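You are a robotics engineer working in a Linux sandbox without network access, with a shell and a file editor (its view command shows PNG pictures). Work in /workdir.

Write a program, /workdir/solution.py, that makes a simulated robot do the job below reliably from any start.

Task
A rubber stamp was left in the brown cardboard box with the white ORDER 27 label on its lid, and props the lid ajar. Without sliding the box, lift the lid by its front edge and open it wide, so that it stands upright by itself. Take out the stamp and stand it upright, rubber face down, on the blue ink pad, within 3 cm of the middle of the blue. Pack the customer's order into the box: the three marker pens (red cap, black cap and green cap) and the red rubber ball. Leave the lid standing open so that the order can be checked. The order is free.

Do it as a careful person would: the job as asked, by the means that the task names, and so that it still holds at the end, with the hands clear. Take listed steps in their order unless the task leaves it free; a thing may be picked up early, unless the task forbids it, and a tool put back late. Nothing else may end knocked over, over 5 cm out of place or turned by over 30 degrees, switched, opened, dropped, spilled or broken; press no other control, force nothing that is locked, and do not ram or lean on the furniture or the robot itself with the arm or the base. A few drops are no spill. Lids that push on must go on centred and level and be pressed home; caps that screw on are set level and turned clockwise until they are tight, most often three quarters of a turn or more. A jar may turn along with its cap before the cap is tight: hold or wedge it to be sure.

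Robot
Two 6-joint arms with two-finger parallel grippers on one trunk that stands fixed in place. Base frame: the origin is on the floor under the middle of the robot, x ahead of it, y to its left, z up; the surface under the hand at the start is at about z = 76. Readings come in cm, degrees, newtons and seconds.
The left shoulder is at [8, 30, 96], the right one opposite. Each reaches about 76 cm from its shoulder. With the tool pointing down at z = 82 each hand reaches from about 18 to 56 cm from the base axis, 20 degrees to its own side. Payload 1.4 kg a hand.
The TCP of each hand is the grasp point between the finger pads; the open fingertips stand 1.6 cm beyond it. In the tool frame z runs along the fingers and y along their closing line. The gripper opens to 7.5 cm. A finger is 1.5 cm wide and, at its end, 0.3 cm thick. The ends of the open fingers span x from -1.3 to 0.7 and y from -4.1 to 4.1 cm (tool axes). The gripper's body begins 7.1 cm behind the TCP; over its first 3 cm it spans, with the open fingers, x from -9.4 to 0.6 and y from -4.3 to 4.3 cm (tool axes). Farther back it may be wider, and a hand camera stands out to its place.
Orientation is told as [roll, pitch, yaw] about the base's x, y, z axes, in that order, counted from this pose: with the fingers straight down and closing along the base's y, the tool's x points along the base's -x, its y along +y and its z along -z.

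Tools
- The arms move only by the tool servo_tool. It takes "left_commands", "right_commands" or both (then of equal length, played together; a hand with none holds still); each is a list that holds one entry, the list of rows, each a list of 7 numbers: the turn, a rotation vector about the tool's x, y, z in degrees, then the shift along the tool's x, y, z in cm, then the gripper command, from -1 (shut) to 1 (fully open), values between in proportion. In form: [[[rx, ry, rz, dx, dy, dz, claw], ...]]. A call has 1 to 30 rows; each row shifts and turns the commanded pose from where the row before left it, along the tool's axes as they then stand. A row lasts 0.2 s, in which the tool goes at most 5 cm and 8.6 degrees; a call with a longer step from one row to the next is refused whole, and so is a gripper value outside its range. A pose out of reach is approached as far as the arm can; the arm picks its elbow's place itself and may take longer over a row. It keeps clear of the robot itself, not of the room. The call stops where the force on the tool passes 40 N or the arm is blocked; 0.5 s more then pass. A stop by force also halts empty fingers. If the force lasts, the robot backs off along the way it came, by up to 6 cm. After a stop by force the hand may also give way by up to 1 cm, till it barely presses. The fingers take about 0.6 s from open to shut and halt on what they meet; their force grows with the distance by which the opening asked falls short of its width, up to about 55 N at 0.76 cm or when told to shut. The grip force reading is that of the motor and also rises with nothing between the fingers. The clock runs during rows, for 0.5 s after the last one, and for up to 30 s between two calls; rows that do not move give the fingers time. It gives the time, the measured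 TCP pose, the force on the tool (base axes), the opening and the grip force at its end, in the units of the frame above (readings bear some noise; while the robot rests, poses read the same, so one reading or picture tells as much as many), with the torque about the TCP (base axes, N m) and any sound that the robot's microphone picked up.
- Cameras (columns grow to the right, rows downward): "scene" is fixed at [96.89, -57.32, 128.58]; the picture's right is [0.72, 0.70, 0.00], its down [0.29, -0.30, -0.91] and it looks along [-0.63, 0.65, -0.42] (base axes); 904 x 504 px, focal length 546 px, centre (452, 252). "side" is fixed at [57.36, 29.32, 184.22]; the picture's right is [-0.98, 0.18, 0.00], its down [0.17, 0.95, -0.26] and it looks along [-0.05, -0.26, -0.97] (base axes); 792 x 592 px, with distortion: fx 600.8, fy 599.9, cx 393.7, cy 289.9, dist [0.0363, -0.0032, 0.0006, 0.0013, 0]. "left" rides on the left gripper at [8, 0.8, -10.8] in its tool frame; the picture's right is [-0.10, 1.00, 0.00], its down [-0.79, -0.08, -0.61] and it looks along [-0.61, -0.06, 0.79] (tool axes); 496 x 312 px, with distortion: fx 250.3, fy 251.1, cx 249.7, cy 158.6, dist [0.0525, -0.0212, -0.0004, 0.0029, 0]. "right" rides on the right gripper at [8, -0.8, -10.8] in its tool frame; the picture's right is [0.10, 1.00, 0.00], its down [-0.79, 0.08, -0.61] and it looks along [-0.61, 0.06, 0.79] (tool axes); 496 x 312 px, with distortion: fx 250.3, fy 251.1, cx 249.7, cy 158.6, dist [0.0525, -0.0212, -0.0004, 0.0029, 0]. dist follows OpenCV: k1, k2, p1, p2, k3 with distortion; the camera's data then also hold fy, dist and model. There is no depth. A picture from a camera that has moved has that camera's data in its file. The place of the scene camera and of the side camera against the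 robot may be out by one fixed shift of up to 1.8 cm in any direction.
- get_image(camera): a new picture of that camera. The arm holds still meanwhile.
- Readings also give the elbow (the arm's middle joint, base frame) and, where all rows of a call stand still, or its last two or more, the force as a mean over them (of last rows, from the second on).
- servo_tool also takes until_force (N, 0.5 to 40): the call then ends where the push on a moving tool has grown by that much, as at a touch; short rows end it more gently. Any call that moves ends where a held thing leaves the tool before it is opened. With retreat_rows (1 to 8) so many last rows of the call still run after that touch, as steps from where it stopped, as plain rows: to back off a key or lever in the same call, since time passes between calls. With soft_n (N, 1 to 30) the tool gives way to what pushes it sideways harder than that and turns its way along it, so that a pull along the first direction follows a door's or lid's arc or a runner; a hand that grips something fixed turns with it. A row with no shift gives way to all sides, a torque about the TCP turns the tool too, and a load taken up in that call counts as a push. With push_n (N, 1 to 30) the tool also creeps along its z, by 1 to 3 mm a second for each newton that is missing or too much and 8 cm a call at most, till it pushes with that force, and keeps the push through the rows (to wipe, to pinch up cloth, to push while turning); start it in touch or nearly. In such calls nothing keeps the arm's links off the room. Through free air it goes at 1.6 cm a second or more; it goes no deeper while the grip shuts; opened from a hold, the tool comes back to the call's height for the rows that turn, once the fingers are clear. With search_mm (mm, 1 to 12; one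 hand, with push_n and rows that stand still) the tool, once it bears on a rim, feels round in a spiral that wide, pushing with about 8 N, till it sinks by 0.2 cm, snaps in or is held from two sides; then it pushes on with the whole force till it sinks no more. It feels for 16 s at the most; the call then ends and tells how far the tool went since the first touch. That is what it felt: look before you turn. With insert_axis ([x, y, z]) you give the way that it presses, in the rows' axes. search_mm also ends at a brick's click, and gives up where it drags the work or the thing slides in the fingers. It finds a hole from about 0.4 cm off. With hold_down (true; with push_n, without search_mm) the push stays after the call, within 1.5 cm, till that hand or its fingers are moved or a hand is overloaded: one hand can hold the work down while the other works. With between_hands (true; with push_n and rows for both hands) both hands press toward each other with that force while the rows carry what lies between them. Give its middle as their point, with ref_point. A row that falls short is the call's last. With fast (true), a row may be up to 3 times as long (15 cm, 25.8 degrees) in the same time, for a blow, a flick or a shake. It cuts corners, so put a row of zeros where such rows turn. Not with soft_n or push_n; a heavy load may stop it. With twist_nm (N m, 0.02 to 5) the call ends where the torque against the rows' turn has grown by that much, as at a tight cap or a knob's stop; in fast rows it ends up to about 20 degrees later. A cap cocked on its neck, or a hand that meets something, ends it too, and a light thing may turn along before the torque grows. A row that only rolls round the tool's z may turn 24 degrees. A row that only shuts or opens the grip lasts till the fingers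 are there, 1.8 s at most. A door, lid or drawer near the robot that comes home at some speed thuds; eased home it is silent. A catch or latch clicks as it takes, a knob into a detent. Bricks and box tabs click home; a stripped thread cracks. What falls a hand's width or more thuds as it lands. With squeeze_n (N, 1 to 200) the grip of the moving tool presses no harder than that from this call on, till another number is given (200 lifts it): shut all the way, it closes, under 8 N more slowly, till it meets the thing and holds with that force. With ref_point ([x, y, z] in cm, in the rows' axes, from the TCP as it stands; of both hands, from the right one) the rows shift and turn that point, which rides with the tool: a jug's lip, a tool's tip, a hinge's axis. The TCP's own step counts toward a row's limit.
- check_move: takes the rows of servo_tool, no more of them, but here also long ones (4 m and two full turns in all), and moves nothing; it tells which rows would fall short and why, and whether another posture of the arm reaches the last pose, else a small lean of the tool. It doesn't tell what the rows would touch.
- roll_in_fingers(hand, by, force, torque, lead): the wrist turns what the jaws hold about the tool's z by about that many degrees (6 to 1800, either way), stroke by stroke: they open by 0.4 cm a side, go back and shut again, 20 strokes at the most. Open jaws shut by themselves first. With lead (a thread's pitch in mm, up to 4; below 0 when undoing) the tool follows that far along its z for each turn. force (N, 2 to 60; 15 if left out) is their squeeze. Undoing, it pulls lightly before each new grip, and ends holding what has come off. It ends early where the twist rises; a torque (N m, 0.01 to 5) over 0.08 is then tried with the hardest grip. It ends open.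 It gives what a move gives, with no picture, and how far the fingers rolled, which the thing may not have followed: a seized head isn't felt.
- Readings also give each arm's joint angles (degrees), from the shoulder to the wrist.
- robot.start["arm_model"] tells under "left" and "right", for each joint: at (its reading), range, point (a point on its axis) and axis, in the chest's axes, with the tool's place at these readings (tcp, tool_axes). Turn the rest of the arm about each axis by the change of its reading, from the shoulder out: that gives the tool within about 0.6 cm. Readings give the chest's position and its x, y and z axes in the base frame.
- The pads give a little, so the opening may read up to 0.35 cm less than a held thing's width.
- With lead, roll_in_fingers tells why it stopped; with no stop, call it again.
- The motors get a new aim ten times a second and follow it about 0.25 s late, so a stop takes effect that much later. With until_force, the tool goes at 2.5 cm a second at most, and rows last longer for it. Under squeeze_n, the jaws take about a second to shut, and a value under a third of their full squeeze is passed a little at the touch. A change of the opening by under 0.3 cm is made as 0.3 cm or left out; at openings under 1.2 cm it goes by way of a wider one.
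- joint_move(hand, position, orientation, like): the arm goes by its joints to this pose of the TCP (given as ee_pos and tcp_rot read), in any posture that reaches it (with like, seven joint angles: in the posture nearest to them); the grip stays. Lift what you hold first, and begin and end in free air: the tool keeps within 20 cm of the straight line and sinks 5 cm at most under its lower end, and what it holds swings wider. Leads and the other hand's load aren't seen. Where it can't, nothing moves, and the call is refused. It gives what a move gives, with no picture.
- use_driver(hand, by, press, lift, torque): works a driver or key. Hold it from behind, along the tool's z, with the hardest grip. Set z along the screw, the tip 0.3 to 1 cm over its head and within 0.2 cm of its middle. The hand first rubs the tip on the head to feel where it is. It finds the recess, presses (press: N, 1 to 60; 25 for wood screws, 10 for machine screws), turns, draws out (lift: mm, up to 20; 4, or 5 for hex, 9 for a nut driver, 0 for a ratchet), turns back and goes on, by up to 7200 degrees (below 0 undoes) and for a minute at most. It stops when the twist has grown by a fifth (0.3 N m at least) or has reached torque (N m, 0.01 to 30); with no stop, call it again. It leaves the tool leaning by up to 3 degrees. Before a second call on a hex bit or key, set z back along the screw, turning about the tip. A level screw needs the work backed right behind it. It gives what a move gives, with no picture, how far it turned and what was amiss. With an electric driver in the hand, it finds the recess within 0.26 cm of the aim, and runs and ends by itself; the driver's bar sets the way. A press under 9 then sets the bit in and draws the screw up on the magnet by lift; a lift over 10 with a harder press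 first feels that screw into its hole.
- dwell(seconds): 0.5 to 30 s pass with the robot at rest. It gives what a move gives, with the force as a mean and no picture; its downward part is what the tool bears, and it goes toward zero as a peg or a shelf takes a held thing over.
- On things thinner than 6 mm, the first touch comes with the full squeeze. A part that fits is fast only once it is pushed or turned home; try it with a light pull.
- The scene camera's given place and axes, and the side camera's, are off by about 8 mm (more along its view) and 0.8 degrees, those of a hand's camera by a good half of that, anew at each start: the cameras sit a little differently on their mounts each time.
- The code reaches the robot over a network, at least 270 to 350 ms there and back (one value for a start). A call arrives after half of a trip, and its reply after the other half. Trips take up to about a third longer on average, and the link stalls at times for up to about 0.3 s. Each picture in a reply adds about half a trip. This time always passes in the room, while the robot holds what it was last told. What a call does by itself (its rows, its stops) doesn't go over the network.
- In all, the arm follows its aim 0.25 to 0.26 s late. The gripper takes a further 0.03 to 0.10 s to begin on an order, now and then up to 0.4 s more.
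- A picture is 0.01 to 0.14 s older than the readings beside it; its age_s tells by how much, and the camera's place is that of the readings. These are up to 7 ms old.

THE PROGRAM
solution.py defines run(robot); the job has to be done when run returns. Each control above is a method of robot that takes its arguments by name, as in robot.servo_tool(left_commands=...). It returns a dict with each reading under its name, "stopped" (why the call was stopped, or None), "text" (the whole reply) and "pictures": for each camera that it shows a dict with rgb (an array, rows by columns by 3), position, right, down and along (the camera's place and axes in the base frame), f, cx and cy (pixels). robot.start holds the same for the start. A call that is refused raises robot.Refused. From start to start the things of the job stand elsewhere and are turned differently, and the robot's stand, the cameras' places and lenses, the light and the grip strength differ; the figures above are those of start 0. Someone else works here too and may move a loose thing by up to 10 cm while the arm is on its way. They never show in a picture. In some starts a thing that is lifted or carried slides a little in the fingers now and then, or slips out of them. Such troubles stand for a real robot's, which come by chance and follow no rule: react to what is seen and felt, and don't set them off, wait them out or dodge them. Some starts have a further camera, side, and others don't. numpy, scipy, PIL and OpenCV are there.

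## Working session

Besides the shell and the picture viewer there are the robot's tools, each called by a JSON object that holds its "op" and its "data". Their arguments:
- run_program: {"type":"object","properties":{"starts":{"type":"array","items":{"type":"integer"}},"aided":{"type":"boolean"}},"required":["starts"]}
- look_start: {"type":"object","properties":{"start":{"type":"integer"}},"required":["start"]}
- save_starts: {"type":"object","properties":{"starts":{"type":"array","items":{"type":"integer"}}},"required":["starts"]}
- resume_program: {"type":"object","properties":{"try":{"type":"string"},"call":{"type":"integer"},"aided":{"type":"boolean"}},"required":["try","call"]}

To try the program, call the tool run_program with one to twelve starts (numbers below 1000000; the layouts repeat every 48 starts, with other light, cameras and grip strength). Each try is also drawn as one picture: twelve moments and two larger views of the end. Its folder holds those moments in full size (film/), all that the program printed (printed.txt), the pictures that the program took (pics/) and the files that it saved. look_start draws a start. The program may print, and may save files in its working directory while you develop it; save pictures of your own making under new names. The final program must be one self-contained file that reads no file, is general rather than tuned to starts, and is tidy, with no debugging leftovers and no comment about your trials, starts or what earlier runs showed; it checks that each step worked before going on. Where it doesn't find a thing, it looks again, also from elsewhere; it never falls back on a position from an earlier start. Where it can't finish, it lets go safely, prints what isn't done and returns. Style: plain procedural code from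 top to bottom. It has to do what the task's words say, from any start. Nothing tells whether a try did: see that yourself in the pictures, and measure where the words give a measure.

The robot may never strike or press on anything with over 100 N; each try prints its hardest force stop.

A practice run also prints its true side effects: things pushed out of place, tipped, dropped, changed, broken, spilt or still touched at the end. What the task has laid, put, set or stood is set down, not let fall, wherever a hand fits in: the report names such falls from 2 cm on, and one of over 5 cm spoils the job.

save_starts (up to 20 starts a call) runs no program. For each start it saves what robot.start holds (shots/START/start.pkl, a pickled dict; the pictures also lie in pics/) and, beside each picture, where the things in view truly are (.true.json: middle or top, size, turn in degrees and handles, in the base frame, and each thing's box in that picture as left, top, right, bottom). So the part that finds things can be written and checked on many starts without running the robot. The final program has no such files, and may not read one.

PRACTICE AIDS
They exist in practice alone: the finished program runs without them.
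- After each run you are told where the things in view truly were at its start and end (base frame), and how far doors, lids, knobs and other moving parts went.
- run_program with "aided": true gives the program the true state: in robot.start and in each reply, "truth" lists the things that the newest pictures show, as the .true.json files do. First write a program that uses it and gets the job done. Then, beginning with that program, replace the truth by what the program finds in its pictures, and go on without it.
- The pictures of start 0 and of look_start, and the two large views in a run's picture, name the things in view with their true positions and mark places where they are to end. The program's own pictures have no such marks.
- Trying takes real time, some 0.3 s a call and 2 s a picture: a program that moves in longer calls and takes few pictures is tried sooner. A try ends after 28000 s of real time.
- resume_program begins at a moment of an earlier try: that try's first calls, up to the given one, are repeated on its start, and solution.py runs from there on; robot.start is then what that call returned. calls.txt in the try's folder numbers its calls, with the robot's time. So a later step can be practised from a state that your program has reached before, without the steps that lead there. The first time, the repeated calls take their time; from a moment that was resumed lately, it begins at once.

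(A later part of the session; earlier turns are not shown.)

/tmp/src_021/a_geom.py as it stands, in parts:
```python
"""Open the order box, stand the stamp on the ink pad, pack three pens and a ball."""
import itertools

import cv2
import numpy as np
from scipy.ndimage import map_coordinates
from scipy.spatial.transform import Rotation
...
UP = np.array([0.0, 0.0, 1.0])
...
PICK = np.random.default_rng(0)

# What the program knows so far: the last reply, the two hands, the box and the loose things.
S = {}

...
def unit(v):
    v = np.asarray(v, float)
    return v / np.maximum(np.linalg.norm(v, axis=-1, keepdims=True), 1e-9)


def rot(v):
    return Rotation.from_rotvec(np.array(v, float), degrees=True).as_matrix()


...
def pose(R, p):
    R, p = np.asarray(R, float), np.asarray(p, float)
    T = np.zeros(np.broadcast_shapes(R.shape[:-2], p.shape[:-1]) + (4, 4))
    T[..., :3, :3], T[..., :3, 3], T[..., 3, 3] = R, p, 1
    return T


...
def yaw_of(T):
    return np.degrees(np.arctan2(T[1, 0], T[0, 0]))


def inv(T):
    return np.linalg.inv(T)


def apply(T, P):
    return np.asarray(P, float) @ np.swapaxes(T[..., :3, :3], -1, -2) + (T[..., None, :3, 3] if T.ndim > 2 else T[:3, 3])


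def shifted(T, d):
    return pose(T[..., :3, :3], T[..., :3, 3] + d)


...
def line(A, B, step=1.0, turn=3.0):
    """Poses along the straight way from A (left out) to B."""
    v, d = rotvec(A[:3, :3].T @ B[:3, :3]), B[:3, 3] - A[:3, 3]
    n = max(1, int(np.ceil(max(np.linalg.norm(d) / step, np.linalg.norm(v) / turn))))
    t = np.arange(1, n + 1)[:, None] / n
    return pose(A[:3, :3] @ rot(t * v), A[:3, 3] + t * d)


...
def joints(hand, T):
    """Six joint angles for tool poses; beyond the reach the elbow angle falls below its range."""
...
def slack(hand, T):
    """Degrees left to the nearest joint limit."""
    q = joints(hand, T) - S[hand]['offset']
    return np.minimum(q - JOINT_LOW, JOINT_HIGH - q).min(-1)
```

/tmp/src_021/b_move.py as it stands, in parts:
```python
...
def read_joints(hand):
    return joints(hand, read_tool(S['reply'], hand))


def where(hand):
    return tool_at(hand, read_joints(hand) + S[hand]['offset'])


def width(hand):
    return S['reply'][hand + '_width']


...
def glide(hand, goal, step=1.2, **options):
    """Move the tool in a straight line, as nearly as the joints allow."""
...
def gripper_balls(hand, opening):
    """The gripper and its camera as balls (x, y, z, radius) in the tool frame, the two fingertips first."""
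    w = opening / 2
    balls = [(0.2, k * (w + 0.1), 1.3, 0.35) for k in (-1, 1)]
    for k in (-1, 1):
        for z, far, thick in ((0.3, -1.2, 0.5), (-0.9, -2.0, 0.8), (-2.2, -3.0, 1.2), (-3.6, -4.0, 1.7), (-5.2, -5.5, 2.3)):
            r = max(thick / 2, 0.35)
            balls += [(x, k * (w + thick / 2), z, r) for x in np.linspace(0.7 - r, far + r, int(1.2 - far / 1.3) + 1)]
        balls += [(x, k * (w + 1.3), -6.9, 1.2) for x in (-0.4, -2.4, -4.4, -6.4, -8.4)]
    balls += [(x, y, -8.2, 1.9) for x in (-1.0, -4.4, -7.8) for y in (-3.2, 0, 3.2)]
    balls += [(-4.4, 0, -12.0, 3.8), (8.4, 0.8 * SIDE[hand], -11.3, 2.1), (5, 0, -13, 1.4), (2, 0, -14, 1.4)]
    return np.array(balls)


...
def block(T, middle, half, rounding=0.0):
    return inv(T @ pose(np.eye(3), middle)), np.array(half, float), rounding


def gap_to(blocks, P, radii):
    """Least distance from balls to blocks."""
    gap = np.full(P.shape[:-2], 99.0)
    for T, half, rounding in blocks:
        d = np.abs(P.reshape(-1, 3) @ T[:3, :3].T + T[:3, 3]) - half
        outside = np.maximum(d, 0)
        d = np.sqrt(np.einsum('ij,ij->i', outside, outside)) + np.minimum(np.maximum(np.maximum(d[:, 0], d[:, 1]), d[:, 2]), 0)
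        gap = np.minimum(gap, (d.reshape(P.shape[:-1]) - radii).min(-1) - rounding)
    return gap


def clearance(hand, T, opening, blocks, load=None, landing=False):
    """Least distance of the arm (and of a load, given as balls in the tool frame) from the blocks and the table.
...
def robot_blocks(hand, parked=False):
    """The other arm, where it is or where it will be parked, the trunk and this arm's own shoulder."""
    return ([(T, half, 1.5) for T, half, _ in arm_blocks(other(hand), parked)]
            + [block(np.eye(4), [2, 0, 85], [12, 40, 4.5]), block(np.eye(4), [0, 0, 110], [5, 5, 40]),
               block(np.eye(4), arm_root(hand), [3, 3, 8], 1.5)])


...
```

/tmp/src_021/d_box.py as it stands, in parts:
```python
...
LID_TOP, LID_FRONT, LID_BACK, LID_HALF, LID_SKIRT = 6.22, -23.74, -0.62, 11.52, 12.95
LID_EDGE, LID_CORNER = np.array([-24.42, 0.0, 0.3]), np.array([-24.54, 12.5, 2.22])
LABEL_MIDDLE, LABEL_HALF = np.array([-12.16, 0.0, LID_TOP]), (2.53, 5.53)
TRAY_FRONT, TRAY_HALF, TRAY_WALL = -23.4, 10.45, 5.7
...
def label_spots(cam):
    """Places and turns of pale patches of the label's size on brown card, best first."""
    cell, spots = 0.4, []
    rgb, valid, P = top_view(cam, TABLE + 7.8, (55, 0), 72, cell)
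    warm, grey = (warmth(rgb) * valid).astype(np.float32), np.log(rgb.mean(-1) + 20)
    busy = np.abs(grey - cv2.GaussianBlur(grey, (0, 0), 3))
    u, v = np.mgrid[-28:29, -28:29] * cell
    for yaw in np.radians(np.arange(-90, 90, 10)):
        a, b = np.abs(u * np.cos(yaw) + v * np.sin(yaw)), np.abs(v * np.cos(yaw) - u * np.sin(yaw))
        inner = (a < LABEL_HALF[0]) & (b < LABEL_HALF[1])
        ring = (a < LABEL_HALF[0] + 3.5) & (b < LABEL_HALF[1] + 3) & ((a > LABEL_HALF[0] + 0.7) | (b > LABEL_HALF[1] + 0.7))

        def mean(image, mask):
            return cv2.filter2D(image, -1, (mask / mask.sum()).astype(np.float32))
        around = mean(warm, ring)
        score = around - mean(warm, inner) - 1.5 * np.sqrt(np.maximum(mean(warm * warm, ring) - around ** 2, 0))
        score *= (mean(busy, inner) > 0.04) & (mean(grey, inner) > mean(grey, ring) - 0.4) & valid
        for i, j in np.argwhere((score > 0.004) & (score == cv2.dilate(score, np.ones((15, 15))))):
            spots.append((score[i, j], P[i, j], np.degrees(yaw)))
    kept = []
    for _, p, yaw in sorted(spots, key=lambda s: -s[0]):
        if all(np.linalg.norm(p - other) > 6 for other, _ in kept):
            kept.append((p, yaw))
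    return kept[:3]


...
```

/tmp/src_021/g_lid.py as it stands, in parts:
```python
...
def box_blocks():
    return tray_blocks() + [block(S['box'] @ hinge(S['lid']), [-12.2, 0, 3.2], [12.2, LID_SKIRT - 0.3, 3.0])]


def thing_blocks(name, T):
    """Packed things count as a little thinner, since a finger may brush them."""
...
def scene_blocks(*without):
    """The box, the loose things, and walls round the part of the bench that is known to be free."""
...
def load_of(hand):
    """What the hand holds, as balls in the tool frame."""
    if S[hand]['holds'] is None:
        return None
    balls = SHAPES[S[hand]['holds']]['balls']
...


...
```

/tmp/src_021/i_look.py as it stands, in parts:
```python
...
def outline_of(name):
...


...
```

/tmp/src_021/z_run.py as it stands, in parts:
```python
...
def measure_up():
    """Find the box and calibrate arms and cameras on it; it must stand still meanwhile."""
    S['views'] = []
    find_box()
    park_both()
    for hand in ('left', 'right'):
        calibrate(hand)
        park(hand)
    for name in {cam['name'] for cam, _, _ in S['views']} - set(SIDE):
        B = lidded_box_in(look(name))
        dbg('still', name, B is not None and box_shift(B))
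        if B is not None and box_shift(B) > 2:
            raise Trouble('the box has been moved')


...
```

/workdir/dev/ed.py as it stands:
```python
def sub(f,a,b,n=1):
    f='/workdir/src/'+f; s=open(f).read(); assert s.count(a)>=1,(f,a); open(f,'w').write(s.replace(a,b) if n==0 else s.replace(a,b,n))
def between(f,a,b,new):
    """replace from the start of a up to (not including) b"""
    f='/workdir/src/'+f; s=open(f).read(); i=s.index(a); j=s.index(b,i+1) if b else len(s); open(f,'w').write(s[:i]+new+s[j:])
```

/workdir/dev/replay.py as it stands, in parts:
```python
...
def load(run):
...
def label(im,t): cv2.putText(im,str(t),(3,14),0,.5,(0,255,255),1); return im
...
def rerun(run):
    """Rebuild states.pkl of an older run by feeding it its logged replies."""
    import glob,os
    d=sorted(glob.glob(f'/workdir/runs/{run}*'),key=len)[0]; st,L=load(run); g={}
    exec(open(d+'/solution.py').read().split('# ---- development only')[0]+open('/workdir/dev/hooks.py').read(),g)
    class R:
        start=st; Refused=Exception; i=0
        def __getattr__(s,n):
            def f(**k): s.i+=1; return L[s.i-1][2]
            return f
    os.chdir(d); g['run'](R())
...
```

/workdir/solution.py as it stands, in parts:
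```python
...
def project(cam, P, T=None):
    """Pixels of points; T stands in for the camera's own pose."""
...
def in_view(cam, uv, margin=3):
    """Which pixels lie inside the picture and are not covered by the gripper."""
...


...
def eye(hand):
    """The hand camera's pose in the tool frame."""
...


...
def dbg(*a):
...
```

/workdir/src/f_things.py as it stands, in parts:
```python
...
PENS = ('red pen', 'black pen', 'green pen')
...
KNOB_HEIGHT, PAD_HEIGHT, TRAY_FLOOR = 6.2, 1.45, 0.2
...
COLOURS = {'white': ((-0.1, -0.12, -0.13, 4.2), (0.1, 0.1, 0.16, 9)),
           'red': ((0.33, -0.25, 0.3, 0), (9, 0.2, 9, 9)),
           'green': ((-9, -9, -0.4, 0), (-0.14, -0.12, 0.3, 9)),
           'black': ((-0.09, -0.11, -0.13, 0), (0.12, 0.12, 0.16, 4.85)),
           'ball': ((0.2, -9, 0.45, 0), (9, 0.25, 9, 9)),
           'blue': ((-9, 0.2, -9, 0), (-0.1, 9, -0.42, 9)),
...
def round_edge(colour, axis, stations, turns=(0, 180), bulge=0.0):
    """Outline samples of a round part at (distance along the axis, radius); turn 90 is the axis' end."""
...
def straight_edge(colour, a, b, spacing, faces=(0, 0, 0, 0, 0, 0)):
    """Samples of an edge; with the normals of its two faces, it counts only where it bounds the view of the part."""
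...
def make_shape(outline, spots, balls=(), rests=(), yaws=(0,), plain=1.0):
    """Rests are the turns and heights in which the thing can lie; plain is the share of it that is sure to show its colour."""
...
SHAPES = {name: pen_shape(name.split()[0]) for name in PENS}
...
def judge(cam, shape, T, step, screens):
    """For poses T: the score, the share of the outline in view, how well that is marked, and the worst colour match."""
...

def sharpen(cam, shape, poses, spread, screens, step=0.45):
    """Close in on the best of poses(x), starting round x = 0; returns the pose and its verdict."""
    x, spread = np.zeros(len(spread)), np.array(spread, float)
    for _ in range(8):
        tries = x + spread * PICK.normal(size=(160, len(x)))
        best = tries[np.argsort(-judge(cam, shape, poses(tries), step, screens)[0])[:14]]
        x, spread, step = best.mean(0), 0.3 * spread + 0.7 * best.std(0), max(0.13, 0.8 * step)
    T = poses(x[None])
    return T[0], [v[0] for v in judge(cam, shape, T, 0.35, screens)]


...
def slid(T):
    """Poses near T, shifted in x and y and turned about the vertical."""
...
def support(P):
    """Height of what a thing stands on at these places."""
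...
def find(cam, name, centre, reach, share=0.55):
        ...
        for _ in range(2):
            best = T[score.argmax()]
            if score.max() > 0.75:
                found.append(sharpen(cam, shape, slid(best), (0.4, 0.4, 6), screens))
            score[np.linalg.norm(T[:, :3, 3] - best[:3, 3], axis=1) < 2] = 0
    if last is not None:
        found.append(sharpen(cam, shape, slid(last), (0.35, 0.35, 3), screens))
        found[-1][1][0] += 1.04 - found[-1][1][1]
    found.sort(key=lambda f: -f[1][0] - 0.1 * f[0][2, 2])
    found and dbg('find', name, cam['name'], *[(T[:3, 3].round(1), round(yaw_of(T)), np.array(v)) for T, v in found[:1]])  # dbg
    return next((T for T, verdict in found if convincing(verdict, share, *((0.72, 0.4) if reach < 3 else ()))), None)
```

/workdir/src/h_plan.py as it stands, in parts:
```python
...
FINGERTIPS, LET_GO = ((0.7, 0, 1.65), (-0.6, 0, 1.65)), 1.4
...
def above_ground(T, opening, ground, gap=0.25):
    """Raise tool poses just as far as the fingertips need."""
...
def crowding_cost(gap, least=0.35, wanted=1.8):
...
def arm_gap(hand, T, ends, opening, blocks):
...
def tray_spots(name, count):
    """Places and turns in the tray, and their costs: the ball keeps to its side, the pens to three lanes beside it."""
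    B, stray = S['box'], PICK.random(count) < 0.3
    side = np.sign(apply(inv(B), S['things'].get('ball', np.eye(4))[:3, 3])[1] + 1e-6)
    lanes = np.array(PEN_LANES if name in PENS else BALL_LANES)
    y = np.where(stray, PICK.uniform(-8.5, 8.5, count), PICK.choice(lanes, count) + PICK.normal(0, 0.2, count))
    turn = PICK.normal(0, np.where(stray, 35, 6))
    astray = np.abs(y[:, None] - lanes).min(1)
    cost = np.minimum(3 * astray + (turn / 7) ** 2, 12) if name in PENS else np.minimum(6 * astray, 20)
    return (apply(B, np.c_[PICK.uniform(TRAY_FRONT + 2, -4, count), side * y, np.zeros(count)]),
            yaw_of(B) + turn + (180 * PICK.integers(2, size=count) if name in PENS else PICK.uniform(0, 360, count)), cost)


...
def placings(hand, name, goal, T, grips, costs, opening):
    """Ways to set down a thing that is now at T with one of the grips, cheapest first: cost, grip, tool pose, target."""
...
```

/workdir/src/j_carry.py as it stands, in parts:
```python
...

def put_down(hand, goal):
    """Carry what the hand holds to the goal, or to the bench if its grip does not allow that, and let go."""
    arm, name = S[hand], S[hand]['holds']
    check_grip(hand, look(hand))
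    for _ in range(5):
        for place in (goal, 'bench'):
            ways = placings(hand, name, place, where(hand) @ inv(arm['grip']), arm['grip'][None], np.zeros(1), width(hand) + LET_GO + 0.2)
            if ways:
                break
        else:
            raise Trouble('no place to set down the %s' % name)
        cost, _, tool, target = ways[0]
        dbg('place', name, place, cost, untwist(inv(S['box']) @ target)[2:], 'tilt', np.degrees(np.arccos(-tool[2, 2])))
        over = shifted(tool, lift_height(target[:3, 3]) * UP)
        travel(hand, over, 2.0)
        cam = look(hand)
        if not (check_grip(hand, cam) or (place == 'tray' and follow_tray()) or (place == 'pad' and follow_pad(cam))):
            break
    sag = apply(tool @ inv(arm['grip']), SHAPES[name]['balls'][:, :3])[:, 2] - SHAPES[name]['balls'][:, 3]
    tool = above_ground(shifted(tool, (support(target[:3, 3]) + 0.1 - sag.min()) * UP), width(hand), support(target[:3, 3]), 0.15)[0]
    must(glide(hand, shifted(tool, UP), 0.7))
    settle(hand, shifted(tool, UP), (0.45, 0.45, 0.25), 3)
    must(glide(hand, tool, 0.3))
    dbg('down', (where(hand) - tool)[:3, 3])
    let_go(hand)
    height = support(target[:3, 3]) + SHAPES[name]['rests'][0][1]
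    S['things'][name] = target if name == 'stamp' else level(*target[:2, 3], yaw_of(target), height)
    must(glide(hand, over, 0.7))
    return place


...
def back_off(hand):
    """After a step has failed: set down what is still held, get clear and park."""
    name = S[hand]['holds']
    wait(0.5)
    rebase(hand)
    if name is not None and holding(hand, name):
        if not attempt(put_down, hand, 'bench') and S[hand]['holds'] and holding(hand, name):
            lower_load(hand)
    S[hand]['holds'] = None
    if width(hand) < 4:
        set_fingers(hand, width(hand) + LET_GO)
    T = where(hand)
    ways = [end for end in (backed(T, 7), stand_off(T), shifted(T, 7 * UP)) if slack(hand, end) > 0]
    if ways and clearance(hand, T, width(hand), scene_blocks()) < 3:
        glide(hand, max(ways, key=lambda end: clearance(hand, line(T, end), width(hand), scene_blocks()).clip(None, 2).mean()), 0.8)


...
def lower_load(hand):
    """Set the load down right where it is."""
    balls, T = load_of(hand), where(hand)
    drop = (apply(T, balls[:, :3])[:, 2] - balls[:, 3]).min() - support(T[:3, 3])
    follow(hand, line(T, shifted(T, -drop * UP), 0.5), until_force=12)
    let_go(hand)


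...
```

View /workdir/dev/m.png

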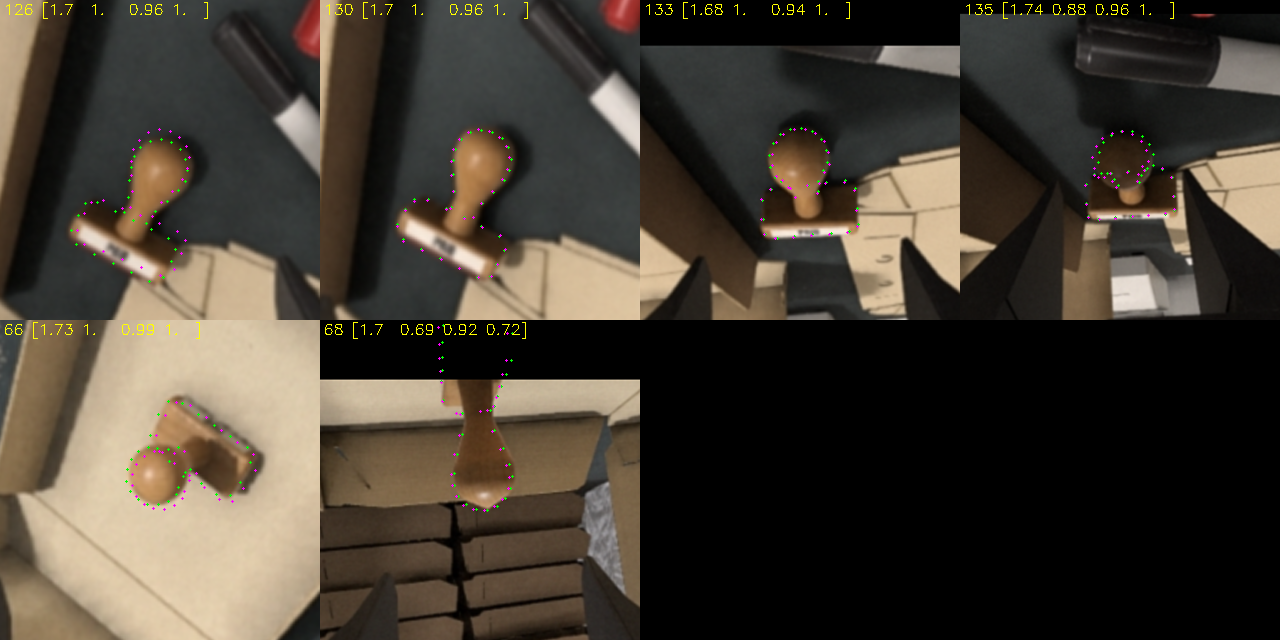

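```bash
cd /workdir && python3 - <<'E'
exec(open('/workdir/dev/ed.py').read())
sub('f_things.py','-f[1][0] - 0.1 * f[0][2, 2])','-f[1][0] - 0.05 * f[0][2, 2])')
sub('j_carry.py','''        cost, _, tool, target = ways[0]
        dbg('place', name, place, cost,''','''        tool, target = ways[0][2:]
        dbg('place', name, place, ways[0][0],''')
E
cat > dev/final.sh <<'E'
cd /workdir
cat src/*.py | grep -v '^ *dbg(\|# dbg$' | python3 -c "
import sys,re
t=re.sub(r'\n{4,}','\n\n\n',sys.stdin.read()).rstrip('\n')+'\n'
open('solution.py','w').write(t)"
python3 -c "import ast;ast.parse(open('/workdir/solution.py').read())"; grep -c dbg solution.py; wc solution.py
E
sh dev/final.sh; awk 'length>125{print FILENAME": "FNR": "length}' src/*.py | wc -l; awk 'length>130 && !/dbg/{print FILENAME":"FNR": "$0}' src/*.py
```

```text
0
 2007 12603 91709 solution.py
43
src/b_move.py:180:     length = np.r_[0, np.cumsum(np.hypot(np.linalg.norm(np.diff(T[:, :3, 3], axis=0), axis=1) / step, turn / (2.2 * step)) + 1e-9)]
src/f_things.py:43:                 rows += straight_edge(colour, centre - axes[i] * half, centre + axes[i] * half, spacing, np.r_[a * axes[j], b * axes[k]])
src/f_things.py:58:                + round_edge(colour, x, [(t, 0.93) for t in (2.7, 3.7, 4.7, 5.7)]) + round_edge(colour, x, [(5.85, 0.9)], (60, 120)))
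src/f_things.py:66:     outline = (round_edge('wood', UP, [(0, 1.53)], range(-22, 203, 22)) + round_edge('wood', UP, [(-1.4, 1.2), (-2.3, 0.85), (-3.3, 0.7)])
src/f_things.py:70:     balls = [(0, 0, 0, 1.55), (0, 0, -1.5, 1.2), (0, 0, -3, 0.8)] + [(x, y, -5.3, 0.9) for x in (-2.2, -0.75, 0.75, 2.2) for y in (-0.6, 0.6)]
src/f_things.py:71:     return make_shape(outline, spots, balls, [(np.eye(3), KNOB_HEIGHT), (rot([90, 0, 0]), 1.52), (rot([0, 109, 0]), 1.52)], range(0, 360, 15))
src/f_things.py:79:                   ([-22.5, k * y, 0], [-1.5, k * y, 0]), ([x, k * y, 0.3], [x, k * y, z - 0.5]), ([-2.2, k * y, 5.1], [-0.4, k * y, 1])]
src/f_things.py:88:         edges += [([LID_FRONT, k * LID_HALF, LID_TOP], [-8, k * LID_HALF, LID_TOP]), ([-21.7, k * LID_SKIRT, 0.41], [-8, k * LID_SKIRT, 0.41]),
src/f_things.py:89:                   (LID_EDGE + [0, k * 9.6, 0], corner), ([-21.7, k * LID_SKIRT, 0.41], corner), (corner, [LID_FRONT, k * LID_HALF, LID_TOP])]
src/f_things.py:97:                             [('ball', 1.9 * unit(list(itertools.product((-1, 0, 1), repeat=3))))], [(0, 0, 0, 2.25)], [(np.eye(3), 2.25)], plain=0.45)
src/f_things.py:99:                            [('blue', [(x, y, 0) for x in (0, -3.5, 3.5) for y in (0, -1.8, 1.8)])], (), [(np.eye(3), PAD_HEIGHT)], range(0, 180, 10))
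src/f_things.py:127:     found = [cv2.remap(cam['log'], part[..., 0], part[..., 1], cv2.INTER_LINEAR) for part in np.array_split(uv, len(uv) // 30000 + 1)]
src/f_things.py:209:     screens += [b for tall in ('stamp', 'ball') if tall != name and tall in S['things'] for b in thing_blocks(tall, S['things'][tall])]
src/g_lid.py:16:         return [block(T, [0, 0, 0], [0, 0, 0], 1.55), block(T, [0, 0, -2.5], [0, 0, 1.5], 1.0), block(T, [0, 0, -5.3], [3.1, 1.6, 0.9])]
src/g_lid.py:31:     blocks = [block(B, [0, low - 20, 30], [33, 20, 30]), block(B, [0, high + 20, 30], [22, 20, 30]), block(B, [30, 0, 6], [20, 60, 6])]
src/h_plan.py:3: # The point of the tool frame that goes to the thing's middle, the openings to choose from, the widths of a good grip, the squeeze.
src/h_plan.py:146:     cost = cost[ok] + crowding_cost(arm_gap(hand, tool[ok], [over[ok]], opening, scene_blocks(name) + robot_blocks(hand, True)), 0.5)
src/i_look.py:50:         if name == wanted or (np.linalg.norm(sight) < 70 * unit(sight)[2] and in_view(cam, project(cam, outline_of(name))).mean() > 0.7):
src/j_carry.py:5:     ends = np.array([[0, 0, 0]] + {'ball': [], 'pad': [], 'stamp': [[0, 0, -KNOB_HEIGHT]]}.get(name, [[6, 0, 0], [-6, 0, 0]]), float)
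src/j_carry.py:100:     x = np.array(list(itertools.product(np.arange(-12, 13) / 5, np.arange(-6, 10) / 5, [0] if name == 'ball' else range(-42, 43, 3))))
src/j_carry.py:132:             ways = placings(hand, name, place, where(hand) @ inv(arm['grip']), arm['grip'][None], np.zeros(1), width(hand) + LET_GO + 0.2)
src/j_carry.py:145:     tool = above_ground(shifted(tool, (support(target[:3, 3]) + 0.1 - sag.min()) * UP), width(hand), support(target[:3, 3]), 0.15)[0]
src/j_carry.py:177:         glide(hand, max(ways, key=lambda end: clearance(hand, line(T, end), width(hand), scene_blocks()).clip(None, 2).mean()), 0.8)
src/z_run.py:6:     S.update(robot=robot, reply=start, box=None, lid=LID_AJAR, misses=dict.fromkeys(SHAPES, 0), brush=0.5, things={}, empty={}, casts={}, bench=[],
src/z_run.py:11:         S[hand] = {'offset': np.zeros(6), 'base': np.zeros(3), 'opening': OPEN, 'holds': None, 'lens': cam, 'pictures': [cam['rgb']]}
```

```bash
cd /workdir && cp solution.py /tmp/before_tidy.py; awk 'length>120 && !/dbg/' src/*.py | wc -l; awk 'length>120 && length<=130 && !/dbg/{print FILENAME":"FNR": "$0}' src/*.py | sed 's/src\///'
```

```text
56
a_geom.py:78:     return np.asarray(P, float) @ np.swapaxes(T[..., :3, :3], -1, -2) + (T[..., None, :3, 3] if T.ndim > 2 else T[:3, 3])
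b_move.py:112:         for z, far, thick in ((0.3, -1.2, 0.5), (-0.9, -2.0, 0.8), (-2.2, -3.0, 1.2), (-3.6, -4.0, 1.7), (-5.2, -5.5, 2.3)):
b_move.py:141:         d = np.sqrt(np.einsum('ij,ij->i', outside, outside)) + np.minimum(np.maximum(np.maximum(d[:, 0], d[:, 1]), d[:, 2]), 0)
b_move.py:221:             near = [e - 0.4 + 0.3 * np.linalg.norm(path[:, :3, 3] - T[:3, 3], axis=1) for e, T in zip(ends, (start, goal))]
d_box.py:103:         ring = (a < LABEL_HALF[0] + 3.5) & (b < LABEL_HALF[1] + 3) & ((a > LABEL_HALF[0] + 0.7) | (b > LABEL_HALF[1] + 0.7))
f_things.py:19: # How a colour stands out from the ground: two sets of weights for the log colours, and the most that any other edge counts.
f_things.py:48:     """Rests are the turns and heights in which the thing can lie; plain is the share of it that is sure to show its colour."""
f_things.py:49:     return {'outline': np.array(outline), 'spots': [(colour, np.array(P, float)) for colour, P in spots], 'plain': plain,
f_things.py:57:                + round_edge('white', x, [(-5.9, 0)], (270, 270), 0.87) + round_edge('white', x, [(2.0, 0)], (90, 90), 0.9)
f_things.py:59:     spots = [('white', [(t, 0, 0.4) for t in (0, -1.2, -3.5, -4.6, 1)]), (colour, [(t, 0, 0.3) for t in (3, 3.8, 4.6, 5.4, 6)])]
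f_things.py:65:     """The origin is the middle of the knob, z runs from the rubber to the knob and x along the block, which bears a label."""
f_things.py:133:     margins = [np.minimum(features - low, high - features).min(-1) for low, high in map(COLOURS.get, colour.split(' or '))]
f_things.py:140:     centre, axis, radius, turn, bulge, one, two, first, second, most = np.split(rows, [3, 6, 7, 8, 9, 12, 15, 18, 21], axis=1)
f_things.py:155:     marked = np.max([(change * first).sum(-1), (change * second).sum(-1), np.minimum(plain, most[:, 0])], 0).clip(-0.5, 1)
f_things.py:246:         score = np.concatenate([judge(cam, shape, part, 0.5, screens)[0] for part in np.array_split(T, len(T) // 3000 + 1)])
g_lid.py:20:     return [block(T, [0, 0, 0], [0, 0, 0], 2.25 - brush) if name == 'ball' else block(T, [0, 0, 0], [5.9, 0, 0], 0.95 - brush)]
g_lid.py:32:     return blocks + box_blocks() + [b for name, T in S['things'].items() if name not in without for b in thing_blocks(name, T)]
g_lid.py:160:     """Tool poses in which the shut fingertips come up to the edge of the raised lid and take it back, as far as they reach."""
g_lid.py:172:         return 6 * len(path) + slack(hand, path).min(initial=8) / 2 - abs(along) / 3 - abs(heading) / 10 - abs(tilt - 80) / 10
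h_plan.py:12:     tips = [(x, y, z) for x, z in ((0.7, 1.65), (-0.6, 1.65), (-3.4, -1.7)) for y in (-opening / 2 - 0.3, opening / 2 + 0.3)]
h_plan.py:66:         cost = posture_cost(hand, G, ends) + np.where(rise < 0.55, 3 * rise, np.inf) + np.abs(shift) / 2 + np.abs(skew) / 8 + rank
h_plan.py:94:             yaw_of(B) + turn + (180 * PICK.integers(2, size=count) if name in PENS else PICK.uniform(0, 360, count)), cost)
h_plan.py:126:     cost = cost + np.abs(pitch) / 2 + {'tray': crowding_cost(gap, 0.7, 1.5) + crowding_cost(front, 1.2, 2.8) / 2, 'pad': 0,
h_plan.py:132:     """Ways to set down a thing that is now at T with one of the grips, cheapest first: cost, grip, tool pose, target."""
i_look.py:15:     merit = 100 * shown + 45 * sight[:, 2] + 25 * variety * sight[:, 1] - np.abs(joints(hand, T) - read_joints(hand)).max(1) / 8
i_look.py:29:     """A known thing's pose in this picture, or None. A flat view tells little about distance, so that is kept from before."""
i_look.py:45:     """Update the things that this picture shows at or near their places; returns whether the wanted one is among them."""
i_look.py:68:     """Look at a thing from close by, and forget it if it is not there. A new place counts once a second view shows it too."""
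i_look.py:118:     score = np.concatenate([judge(cam, shape, part, 0.55, screens)[0] for part in np.array_split(T, len(T) // 1500 + 1)])
i_look.py:119:     T, verdict = sharpen(cam, shape, lambda x: slid(T[score.argmax()] @ middle)(x) @ inv(middle), (0.4, 0.4, 1.5), screens)
z_run.py:120:     print('Not done: ' + ', '.join(undone) if undone else 'The lid stands open, the stamp is on the pad and the order is packed.')
```

```bash
cd /workdir && python3 - <<'E'
exec(open('/workdir/dev/ed.py').read())
def S_(f,*pairs):
    for a,b in zip(pairs[::2],pairs[1::2]): sub(f,a,b)
S_('a_geom.py',
"    return np.asarray(P, float) @ np.swapaxes(T[..., :3, :3], -1, -2) + (T[..., None, :3, 3] if T.ndim > 2 else T[:3, 3])",
"    shift = T[..., None, :3, 3] if T.ndim > 2 else T[:3, 3]\n    return np.asarray(P, float) @ np.swapaxes(T[..., :3, :3], -1, -2) + shift",
'"""Open the order box, stand the stamp on the ink pad, pack three pens and a ball."""',
'''"""Open the order box, stand the stamp on the ink pad, pack three pens and a ball.

The arms and cameras are first calibrated on the box. One finger then lifts the lid and folds it back.
Each loose thing is found by matching its shape in the pictures, followed with the hand camera while the
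hand approaches, carried to its place and looked at again. Lengths are in cm, angles in degrees.
"""''')
S_('b_move.py',
"        for z, far, thick in ((0.3, -1.2, 0.5), (-0.9, -2.0, 0.8), (-2.2, -3.0, 1.2), (-3.6, -4.0, 1.7), (-5.2, -5.5, 2.3)):",
"        for z, far, thick in sections:",
"    w = opening / 2\n    balls = [(0.2,",
"    w = opening / 2\n    sections = ((0.3, -1.2, 0.5), (-0.9, -2.0, 0.8), (-2.2, -3.0, 1.2), (-3.6, -4.0, 1.7), (-5.2, -5.5, 2.3))\n    balls = [(0.2,",
"""        outside = np.maximum(d, 0)
        d = np.sqrt(np.einsum('ij,ij->i', outside, outside)) + np.minimum(np.maximum(np.maximum(d[:, 0], d[:, 1]), d[:, 2]), 0)
""","""        outside, inside = np.maximum(d, 0), np.minimum(np.maximum(np.maximum(d[:, 0], d[:, 1]), d[:, 2]), 0)
        d = np.sqrt(np.einsum('ij,ij->i', outside, outside)) + inside
""",
"    length = np.r_[0, np.cumsum(np.hypot(np.linalg.norm(np.diff(T[:, :3, 3], axis=0), axis=1) / step, turn / (2.2 * step)) + 1e-9)]",
"    shift = np.linalg.norm(np.diff(T[:, :3, 3], axis=0), axis=1)\n    length = np.r_[0, np.cumsum(np.hypot(shift / step, turn / (2.2 * step)) + 1e-9)]",
"            near = [e - 0.4 + 0.3 * np.linalg.norm(path[:, :3, 3] - T[:3, 3], axis=1) for e, T in zip(ends, (start, goal))]",
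"            near = [gap - 0.4 + 0.3 * np.linalg.norm(path[:, :3, 3] - T[:3, 3], axis=1)\n                    for gap, T in zip(ends, (start, goal))]")
S_('d_box.py',
"        ring = (a < LABEL_HALF[0] + 3.5) & (b < LABEL_HALF[1] + 3) & ((a > LABEL_HALF[0] + 0.7) | (b > LABEL_HALF[1] + 0.7))",
"        border = (a < LABEL_HALF[0] + 3.5) & (b < LABEL_HALF[1] + 3)\n        border &= (a > LABEL_HALF[0] + 0.7) | (b > LABEL_HALF[1] + 0.7)",
"around = mean(warm, ring)","around = mean(warm, border)",
"mean(warm * warm, ring)","mean(warm * warm, border)",
"mean(grey, ring)","mean(grey, border)",
"if all(np.linalg.norm(p - other) > 6 for other, _ in kept):","if all(np.linalg.norm(p - q) > 6 for q, _ in kept):")
S_('f_things.py',
"# How a colour stands out from the ground: two sets of weights for the log colours, and the most that any other edge counts.",
"# How a colour stands out from the ground: two sets of weights for the log colours, and the most that any other\n# edge counts.",
"                rows += straight_edge(colour, centre - axes[i] * half, centre + axes[i] * half, spacing, np.r_[a * axes[j], b * axes[k]])",
"                faces = np.r_[a * axes[j], b * axes[k]]\n                rows += straight_edge(colour, centre - axes[i] * half, centre + axes[i] * half, spacing, faces)",
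'''    """Rests are the turns and heights in which the thing can lie; plain is the share of it that is sure to show its colour."""
    return {'outline': np.array(outline), 'spots': [(colour, np.array(P, float)) for colour, P in spots], 'plain': plain,
            'balls': np.array(balls, float), 'rests': rests, 'yaws': np.array(yaws, float)}''',
'''    """Rests are the turns and heights in which the thing can lie; plain is the share of it sure to show its colour."""
    return {'outline': np.array(outline), 'spots': [(colour, np.array(P, float)) for colour, P in spots],
            'balls': np.array(balls, float), 'rests': rests, 'yaws': np.array(yaws, float), 'plain': plain}''',
"""               + round_edge('white', x, [(-5.9, 0)], (270, 270), 0.87) + round_edge('white', x, [(2.0, 0)], (90, 90), 0.9)
               + round_edge(colour, x, [(t, 0.93) for t in (2.7, 3.7, 4.7, 5.7)]) + round_edge(colour, x, [(5.85, 0.9)], (60, 120)))
    spots = [('white', [(t, 0, 0.4) for t in (0, -1.2, -3.5, -4.6, 1)]), (colour,""",
"""               + round_edge('white', x, [(-5.9, 0)], (270, 270), 0.87)
               + round_edge('white', x, [(2.0, 0)], (90, 90), 0.9)
               + round_edge(colour, x, [(t, 0.93) for t in (2.7, 3.7, 4.7, 5.7)])
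               + round_edge(colour, x, [(5.85, 0.9)], (60, 120)))
    spots = [('white', [(t, 0, 0.4) for t in (0, -1.2, -3.5, -4.6, 1)]),
             (colour,""",
"z runs from the rubber to the knob and x along the block, which bears a label.","z runs from the rubber to the knob and x along the labelled block.",
"range(-22, 203, 22)) + round_edge('wood', UP, [(-1.4","range(-22, 203, 22))\n               + round_edge('wood', UP, [(-1.4",
"(0, 0, -3, 0.8)] + [(x, y, -5.3, 0.9)","(0, 0, -3, 0.8)]\n    balls += [(x, y, -5.3, 0.9)",
"    return make_shape(outline, spots, balls, [(np.eye(3), KNOB_HEIGHT), (rot([90, 0, 0]), 1.52), (rot([0, 109, 0]), 1.52)], range(0, 360, 15))",
"    rests = [(np.eye(3), KNOB_HEIGHT), (rot([90, 0, 0]), 1.52), (rot([0, 109, 0]), 1.52)]\n    return make_shape(outline, spots, balls, rests, range(0, 360, 15))",
"([x, k * y, 0.3], [x, k * y, z - 0.5]), ([-2.2,","([x, k * y, 0.3], [x, k * y, z - 0.5]),\n                  ([-2.2,",
"[-8, k * LID_HALF, LID_TOP]), ([-21.7, k * LID_SKIRT, 0.41], [-8, k * LID_SKIRT, 0.41]),\n                  (LID_EDGE + [0, k * 9.6, 0], corner), ([-21.7, k * LID_SKIRT, 0.41], corner), (corner,",
"[-8, k * LID_HALF, LID_TOP]),\n                  ([-21.7, k * LID_SKIRT, 0.41], [-8, k * LID_SKIRT, 0.41]), (LID_EDGE + [0, k * 9.6, 0], corner),\n                  ([-21.7, k * LID_SKIRT, 0.41], corner), (corner,",
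"repeat=3))))], [(0, 0, 0, 2.25)],","repeat=3))))],\n                            [(0, 0, 0, 2.25)],",
"for y in (0, -1.8, 1.8)])], (), [(np.eye(3)","for y in (0, -1.8, 1.8)])],\n                           (), [(np.eye(3)",
"cv2.INTER_LINEAR) for part in np.array_split(uv,","cv2.INTER_LINEAR)\n             for part in np.array_split(uv,",
"high - features).min(-1) for low, high in map(","high - features).min(-1)\n               for low, high in map(COLOURS.get, colour.split(' or '))]\n#CUT",
"    centre, axis, radius, turn, bulge, one, two, first, second, most = np.split(rows, [3, 6, 7, 8, 9, 12, 15, 18, 21], axis=1)",
"    columns = np.split(rows, [3, 6, 7, 8, 9, 12, 15, 18, 21], axis=1)\n    centre, axis, radius, turn, bulge, one, two, first, second, most = columns",
"    marked = np.max([(change * first).sum(-1), (change * second).sum(-1), np.minimum(plain, most[:, 0])], 0).clip(-0.5, 1)",
"    contrasts = [(change * first).sum(-1), (change * second).sum(-1), np.minimum(plain, most[:, 0])]\n    marked = np.max(contrasts, 0).clip(-0.5, 1)",
"in S['things'] for b in thing_blocks(tall,","in S['things']\n                for b in thing_blocks(tall,",
"        score = np.concatenate([judge(cam, shape, part, 0.5, screens)[0] for part in np.array_split(T, len(T) // 3000 + 1)])",
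"        score = scores(cam, shape, T, 0.5, screens)",
"def sharpen(cam,",'''def scores(cam, shape, T, step, screens):
    """The scores of many poses, worked out in portions."""
    return np.concatenate([judge(cam, shape, part, step, screens)[0] for part in np.array_split(T, len(T) // 2000 + 1)])


def sharpen(cam,''')
import re
t=open('src/f_things.py').read(); t=re.sub(r'#CUT.*\n','',t); open('src/f_things.py','w').write(t)
S_('g_lid.py',
"[0, 0, 1.5], 1.0), block(T, [0, 0, -5.3]","[0, 0, 1.5], 1.0),\n                block(T, [0, 0, -5.3]",
"    return [block(T, [0, 0, 0], [0, 0, 0], 2.25 - brush) if name == 'ball' else block(T, [0, 0, 0], [5.9, 0, 0], 0.95 - brush)]",
"    length, radius = (0, 2.25) if name == 'ball' else (5.9, 0.95)\n    return [block(T, [0, 0, 0], [length, 0, 0], radius - brush)]",
"""    blocks = [block(B, [0, low - 20, 30], [33, 20, 30]), block(B, [0, high + 20, 30], [22, 20, 30]), block(B, [30, 0, 6], [20, 60, 6])]
    return blocks + box_blocks() + [b for name, T in S['things'].items() if name not in without for b in thing_blocks(name, T)]""",
"""    walls = [block(B, [0, low - 20, 30], [33, 20, 30]), block(B, [0, high + 20, 30], [22, 20, 30]),
             block(B, [30, 0, 6], [20, 60, 6])]
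    loose = [b for name, T in S['things'].items() if name not in without for b in thing_blocks(name, T)]
    return walls + box_blocks() + loose""",
"Tool poses in which the shut fingertips come up to the edge of the raised lid and take it back, as far as they reach.",
"Tool poses in which the shut fingertips meet the edge of the raised lid and take it back as far as they reach.",
"        return 6 * len(path) + slack(hand, path).min(initial=8) / 2 - abs(along) / 3 - abs(heading) / 10 - abs(tilt - 80) / 10",
"        room = slack(hand, path).min(initial=8)\n        return 6 * len(path) + room / 2 - abs(along) / 3 - abs(heading) / 10 - abs(tilt - 80) / 10")
S_('h_plan.py',
"# The point of the tool frame that goes to the thing's middle, the openings to choose from, the widths of a good grip, the squeeze.",
"# The point of the tool frame that goes to the thing's middle, the openings to choose from, the widths of a good grip\n# and the squeeze.",
"(-3.4, -1.7)) for y in (-opening","(-3.4, -1.7))\n            for y in (-opening",
"3 * rise, np.inf) + np.abs(shift) / 2 + np.abs(skew) / 8 + rank","3 * rise, np.inf)\n        cost = cost + np.abs(shift) / 2 + np.abs(skew) / 8 + rank",
"""    return (apply(B, np.c_[PICK.uniform(TRAY_FRONT + 2, -4, count), side * y, np.zeros(count)]),
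            yaw_of(B) + turn + (180 * PICK.integers(2, size=count) if name in PENS else PICK.uniform(0, 360, count)), cost)""",
"""    P = apply(B, np.c_[PICK.uniform(TRAY_FRONT + 2, -4, count), side * y, np.zeros(count)])
    spin = 180 * PICK.integers(2, size=count) if name in PENS else PICK.uniform(0, 360, count)
    return P, yaw_of(B) + turn + spin, cost""",
"""    cost = cost + np.abs(pitch) / 2 + {'tray': crowding_cost(gap, 0.7, 1.5) + crowding_cost(front, 1.2, 2.8) / 2, 'pad': 0,
                   'bench': crowding_cost(gap, 1.5, 4) / 3}[goal]""",
"""    crowding = {'tray': crowding_cost(gap, 0.7, 1.5) + crowding_cost(front, 1.2, 2.8) / 2,
                'bench': crowding_cost(gap, 1.5, 4) / 3, 'pad': 0}
    cost = cost + np.abs(pitch) / 2 + crowding[goal]""",
"Ways to set down a thing that is now at T with one of the grips, cheapest first:","Ways to set down a thing, now at T, with one of the grips, cheapest first:",
"    cost = cost[ok] + crowding_cost(arm_gap(hand, tool[ok], [over[ok]], opening, scene_blocks(name) + robot_blocks(hand, True)), 0.5)",
"    blocks = scene_blocks(name) + robot_blocks(hand, True)\n    cost = cost[ok] + crowding_cost(arm_gap(hand, tool[ok], [over[ok]], opening, blocks), 0.5)")
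S_('i_look.py',
"    merit = 100 * shown + 45 * sight[:, 2] + 25 * variety * sight[:, 1] - np.abs(joints(hand, T) - read_joints(hand)).max(1) / 8",
"    way = np.abs(joints(hand, T) - read_joints(hand)).max(1)\n    merit = 100 * shown + 45 * sight[:, 2] + 25 * variety * sight[:, 1] - way / 8",
"A known thing's pose in this picture, or None. A flat view tells little about distance, so that is kept from before.",
"A known thing's pose in this picture, or None. A flat view tells little about distance, so that is kept.",
"Update the things that this picture shows at or near their places; returns whether the wanted one is among them.",
"Update the things that this picture shows at or near their places; returns whether it shows the wanted one.",
"        if name == wanted or (np.linalg.norm(sight) < 70 * unit(sight)[2] and in_view(cam, project(cam, outline_of(name))).mean() > 0.7):",
"        close = np.linalg.norm(sight) < 70 * unit(sight)[2]\n        if name == wanted or (close and in_view(cam, project(cam, outline_of(name))).mean() > 0.7):",
"Look at a thing from close by, and forget it if it is not there. A new place counts once a second view shows it too.",
"Look at a thing from close by, and forget it if it is not there. A new place must show in two views.",
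"""    score = np.concatenate([judge(cam, shape, part, 0.55, screens)[0] for part in np.array_split(T, len(T) // 1500 + 1)])
    T, verdict = sharpen(cam, shape, lambda x: slid(T[score.argmax()] @ middle)(x) @ inv(middle), (0.4, 0.4, 1.5), screens)""",
"""    best = T[scores(cam, shape, T, 0.55, screens).argmax()]
    T, verdict = sharpen(cam, shape, lambda x: slid(best @ middle)(x) @ inv(middle), (0.4, 0.4, 1.5), screens)""")
S_('j_carry.py',
"    ends = np.array([[0, 0, 0]] + {'ball': [], 'pad': [], 'stamp': [[0, 0, -KNOB_HEIGHT]]}.get(name, [[6, 0, 0], [-6, 0, 0]]), float)",
"    ends = [[0, 0, 0]] + [[0, 0, -KNOB_HEIGHT]] * (name == 'stamp') + [[6, 0, 0], [-6, 0, 0]] * (name in PENS)",
"    x = np.array(list(itertools.product(np.arange(-12, 13) / 5, np.arange(-6, 10) / 5, [0] if name == 'ball' else range(-42, 43, 3))))",
"    turns = [0] if name == 'ball' else range(-42, 43, 3)\n    x = np.array(list(itertools.product(np.arange(-12, 13) / 5, np.arange(-6, 10) / 5, turns)))",
"            ways = placings(hand, name, place, where(hand) @ inv(arm['grip']), arm['grip'][None], np.zeros(1), width(hand) + LET_GO + 0.2)",
"            ways = placings(hand, name, place, where(hand) @ inv(arm['grip']), arm['grip'][None], np.zeros(1),\n                            width(hand) + LET_GO + 0.2)",
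"""    sag = apply(tool @ inv(arm['grip']), SHAPES[name]['balls'][:, :3])[:, 2] - SHAPES[name]['balls'][:, 3]
    tool = above_ground(shifted(tool, (support(target[:3, 3]) + 0.1 - sag.min()) * UP), width(hand), support(target[:3, 3]), 0.15)[0]""",
"""    ground = support(target[:3, 3])
    tool = above_ground(shifted(tool, (ground + 0.1 - underside(hand, tool)) * UP), width(hand), ground, 0.15)[0]""",
"""    height = support(target[:3, 3]) + SHAPES[name]['rests'][0][1]""","""    height = ground + SHAPES[name]['rests'][0][1]""",
"""    balls, T = load_of(hand), where(hand)
    drop = (apply(T, balls[:, :3])[:, 2] - balls[:, 3]).min() - support(T[:3, 3])""",
"""    T = where(hand)
    drop = underside(hand, T) - support(T[:3, 3])""",
"def put_down(hand, goal):",'''def underside(hand, T):
    """Height of the lowest point of the load at a tool pose."""
    balls = load_of(hand)
    return (apply(T, balls[:, :3])[:, 2] - balls[:, 3]).min()


def put_down(hand, goal):''',
"        glide(hand, max(ways, key=lambda end: clearance(hand, line(T, end), width(hand), scene_blocks()).clip(None, 2).mean()), 0.8)",
"        room = [clearance(hand, line(T, end), width(hand), scene_blocks()).clip(None, 2).mean() for end in ways]\n        glide(hand, ways[np.argmax(room)], 0.8)")
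S_('z_run.py',
"brush=0.5, things={}, empty={}, casts={}, bench=[],\n             free=","brush=0.5,\n             things={}, empty={}, casts={}, bench=[],\n             free=",
"'holds': None, 'lens': cam,","'holds': None,\n                   'lens': cam,",
"    print('Not done: ' + ', '.join(undone) if undone else 'The lid stands open, the stamp is on the pad and the order is packed.')",
"    if undone:\n        print('Not done:', ', '.join(undone))\n    else:\n        print('The lid stands open, the stamp is on the pad and the order is packed.')")
sub('a_geom.py',"# What the program knows so far: the last reply, the two hands, the box and the loose things.\n",
"""# What the program knows so far: the last reply, each hand's calibration and load, the errors of the fixed cameras,
# the box frame, the lid's angle, the poses of the loose things, and places that were found empty or free.
""")
E
sh dev/final.sh; awk 'length>120' solution.py
cat > /tmp/cmp.py <<'E'
import pickle,sys,numpy as np
st,L=pickle.load(open('/workdir/runs/021_start136/log.pkl','rb'))
g={}; exec(open(sys.argv[1]).read(),g); calls=[]
class Stop(BaseException): pass
class R:
    start=st; Refused=type('X',(Exception,),{}); i=0
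    def __getattr__(s,n):
        def f(**k):
            if s.i>=len(L) or L[s.i][0]!=n: raise Stop()
            calls.append((n,k)); s.i+=1; return L[s.i-1][2]
        return f
try: g['run'](R())
except Stop: pass
pickle.dump(calls,open(sys.argv[2],'wb')); print(len(calls),len(L))
E
(OMP_NUM_THREADS=1 OPENBLAS_NUM_THREADS=1 python3 /tmp/cmp.py /tmp/before_tidy.py /tmp/a.pk & OMP_NUM_THREADS=1 OPENBLAS_NUM_THREADS=1 python3 /tmp/cmp.py solution.py /tmp/b.pk; wait); python3 -c "
import pickle;a=pickle.load(open('/tmp/a.pk','rb'));b=pickle.load(open('/tmp/b.pk','rb'));print(a==b)"
```

```text
0
 2067 12750 92890 solution.pyTraceback (most recent call last):
  File "/tmp/cmp.py", line 12, in <module>
    try: g['run'](R())
         ~~~~~~~~^^^^^
  File "<string>", line 2004, in run
  File "<string>", line 26, in attempt
  File "<string>", line 1990, in do_job
  File "<string>", line 1921, in prepare
  File "<string>", line 26, in attempt
  File "<string>", line 1914, in measure_up
  File "<string>", line 726, in look
KeyError: 'side'
Traceback (most recent call last):
  File "/tmp/cmp.py", line 12, in <module>
    try: g['run'](R())
         ~~~~~~~~^^^^^
  File "<string>", line 2061, in run
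  File "<string>", line 32, in attempt
  File "<string>", line 2047, in do_job
  File "<string>", line 1978, in prepare
  File "<string>", line 32, in attempt
  File "<string>", line 1971, in measure_up
  File "<string>", line 737, in look
KeyError: 'side'
Traceback (most recent call last):
  File "<string>", line 2, in <module>
    import pickle;a=pickle.load(open('/tmp/a.pk','rb'));b=pickle.load(open('/tmp/b.pk','rb'));print(a==b)
                                ~~~~^^^^^^^^^^^^^^^^^^
FileNotFoundError: [Errno 2] No such file or directory: '/tmp/a.pk'
```

```bash
cd /workdir && sed -i "s/for name in {cam\['name'\] for cam, _, _ in S\['views'\]} - set(SIDE):/for name in sorted({cam['name'] for cam, _, _ in S['views']} - set(SIDE)):/" src/z_run.py /tmp/before_tidy.py && sh dev/final.sh && sed -i "s/calls.append((n,k)); s.i+=1; return L\[s.i-1\]\[2\]/calls.append((n,k)); s.i+=1; c=[L[j] for j in (s.i-1,s.i,s.i-2) if j<len(L) and L[j][0]==n and L[j][1].get('camera')==k.get('camera')]\n            if not c: raise Stop()\n            return c[0][2]/" /tmp/cmp.py
(OMP_NUM_THREADS=1 OPENBLAS_NUM_THREADS=1 python3 /tmp/cmp.py /tmp/before_tidy.py /tmp/a.pk & OMP_NUM_THREADS=1 OPENBLAS_NUM_THREADS=1 python3 /tmp/cmp.py solution.py /tmp/b.pk; wait); python3 -c "
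import pickle;a=pickle.load(open('/tmp/a.pk','rb'));b=pickle.load(open('/tmp/b.pk','rb'));print(a==b,[i for i,(x,y) in enumerate(zip(a,b)) if x!=y][:5])"
python3 - <<'E'
# unused names
import ast,re
t=open('/workdir/solution.py').read(); m=ast.parse(t)
names=[n.name for n in m.body if isinstance(n,(ast.FunctionDef,ast.ClassDef))]+[x.id for n in m.body if isinstance(n,ast.Assign) for tt in n.targets for x in ast.walk(tt) if isinstance(x,ast.Name)]
print('unused globals',[n for n in set(names) if len(re.findall(r'\b'+n+r'\b',t))<2])
import collections
print('dups',[n for n,c in collections.Counter(n.name for n in m.body if isinstance(n,ast.FunctionDef)).items() if c>1])
import builtins
G=set(names)|set(dir(builtins))|{'np','cv2','itertools','map_coordinates','Rotation'}
for f in m.body:
    if isinstance(f,ast.FunctionDef):
        st={x.id for x in ast.walk(f) if isinstance(x,ast.Name) and isinstance(x.ctx,ast.Store)}|{a.arg for x in ast.walk(f) if isinstance(x,ast.arguments) for a in x.args+x.kwonlyargs+[y for y in (x.vararg,x.kwarg) if y]}|{x.name for x in ast.walk(f) if isinstance(x,(ast.FunctionDef,ast.ExceptHandler)) and x is not f and x.name}
        ld={x.id for x in ast.walk(f) if isinstance(x,ast.Name) and isinstance(x.ctx,ast.Load)}
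        if st-ld-{'_'}: print('unused',f.name,st-ld-{'_'})
        if ld-st-G: print('undefined',f.name,ld-st-G)
        if (st&set(names))-{f.name}: print('shadow',f.name,st&set(names))
E
```

```text
0
 2067 12750 92898 solution.py
Setback: a move was stopped: fell short
68 229
Setback: a move was stopped: fell short
68 229
True []
unused globals ['NAMES', 'on_plane', 'run']
dups []
shadow on_plane {'eye'}
unused seen_wire {'cam'}
shadow calibrate {'view'}
```

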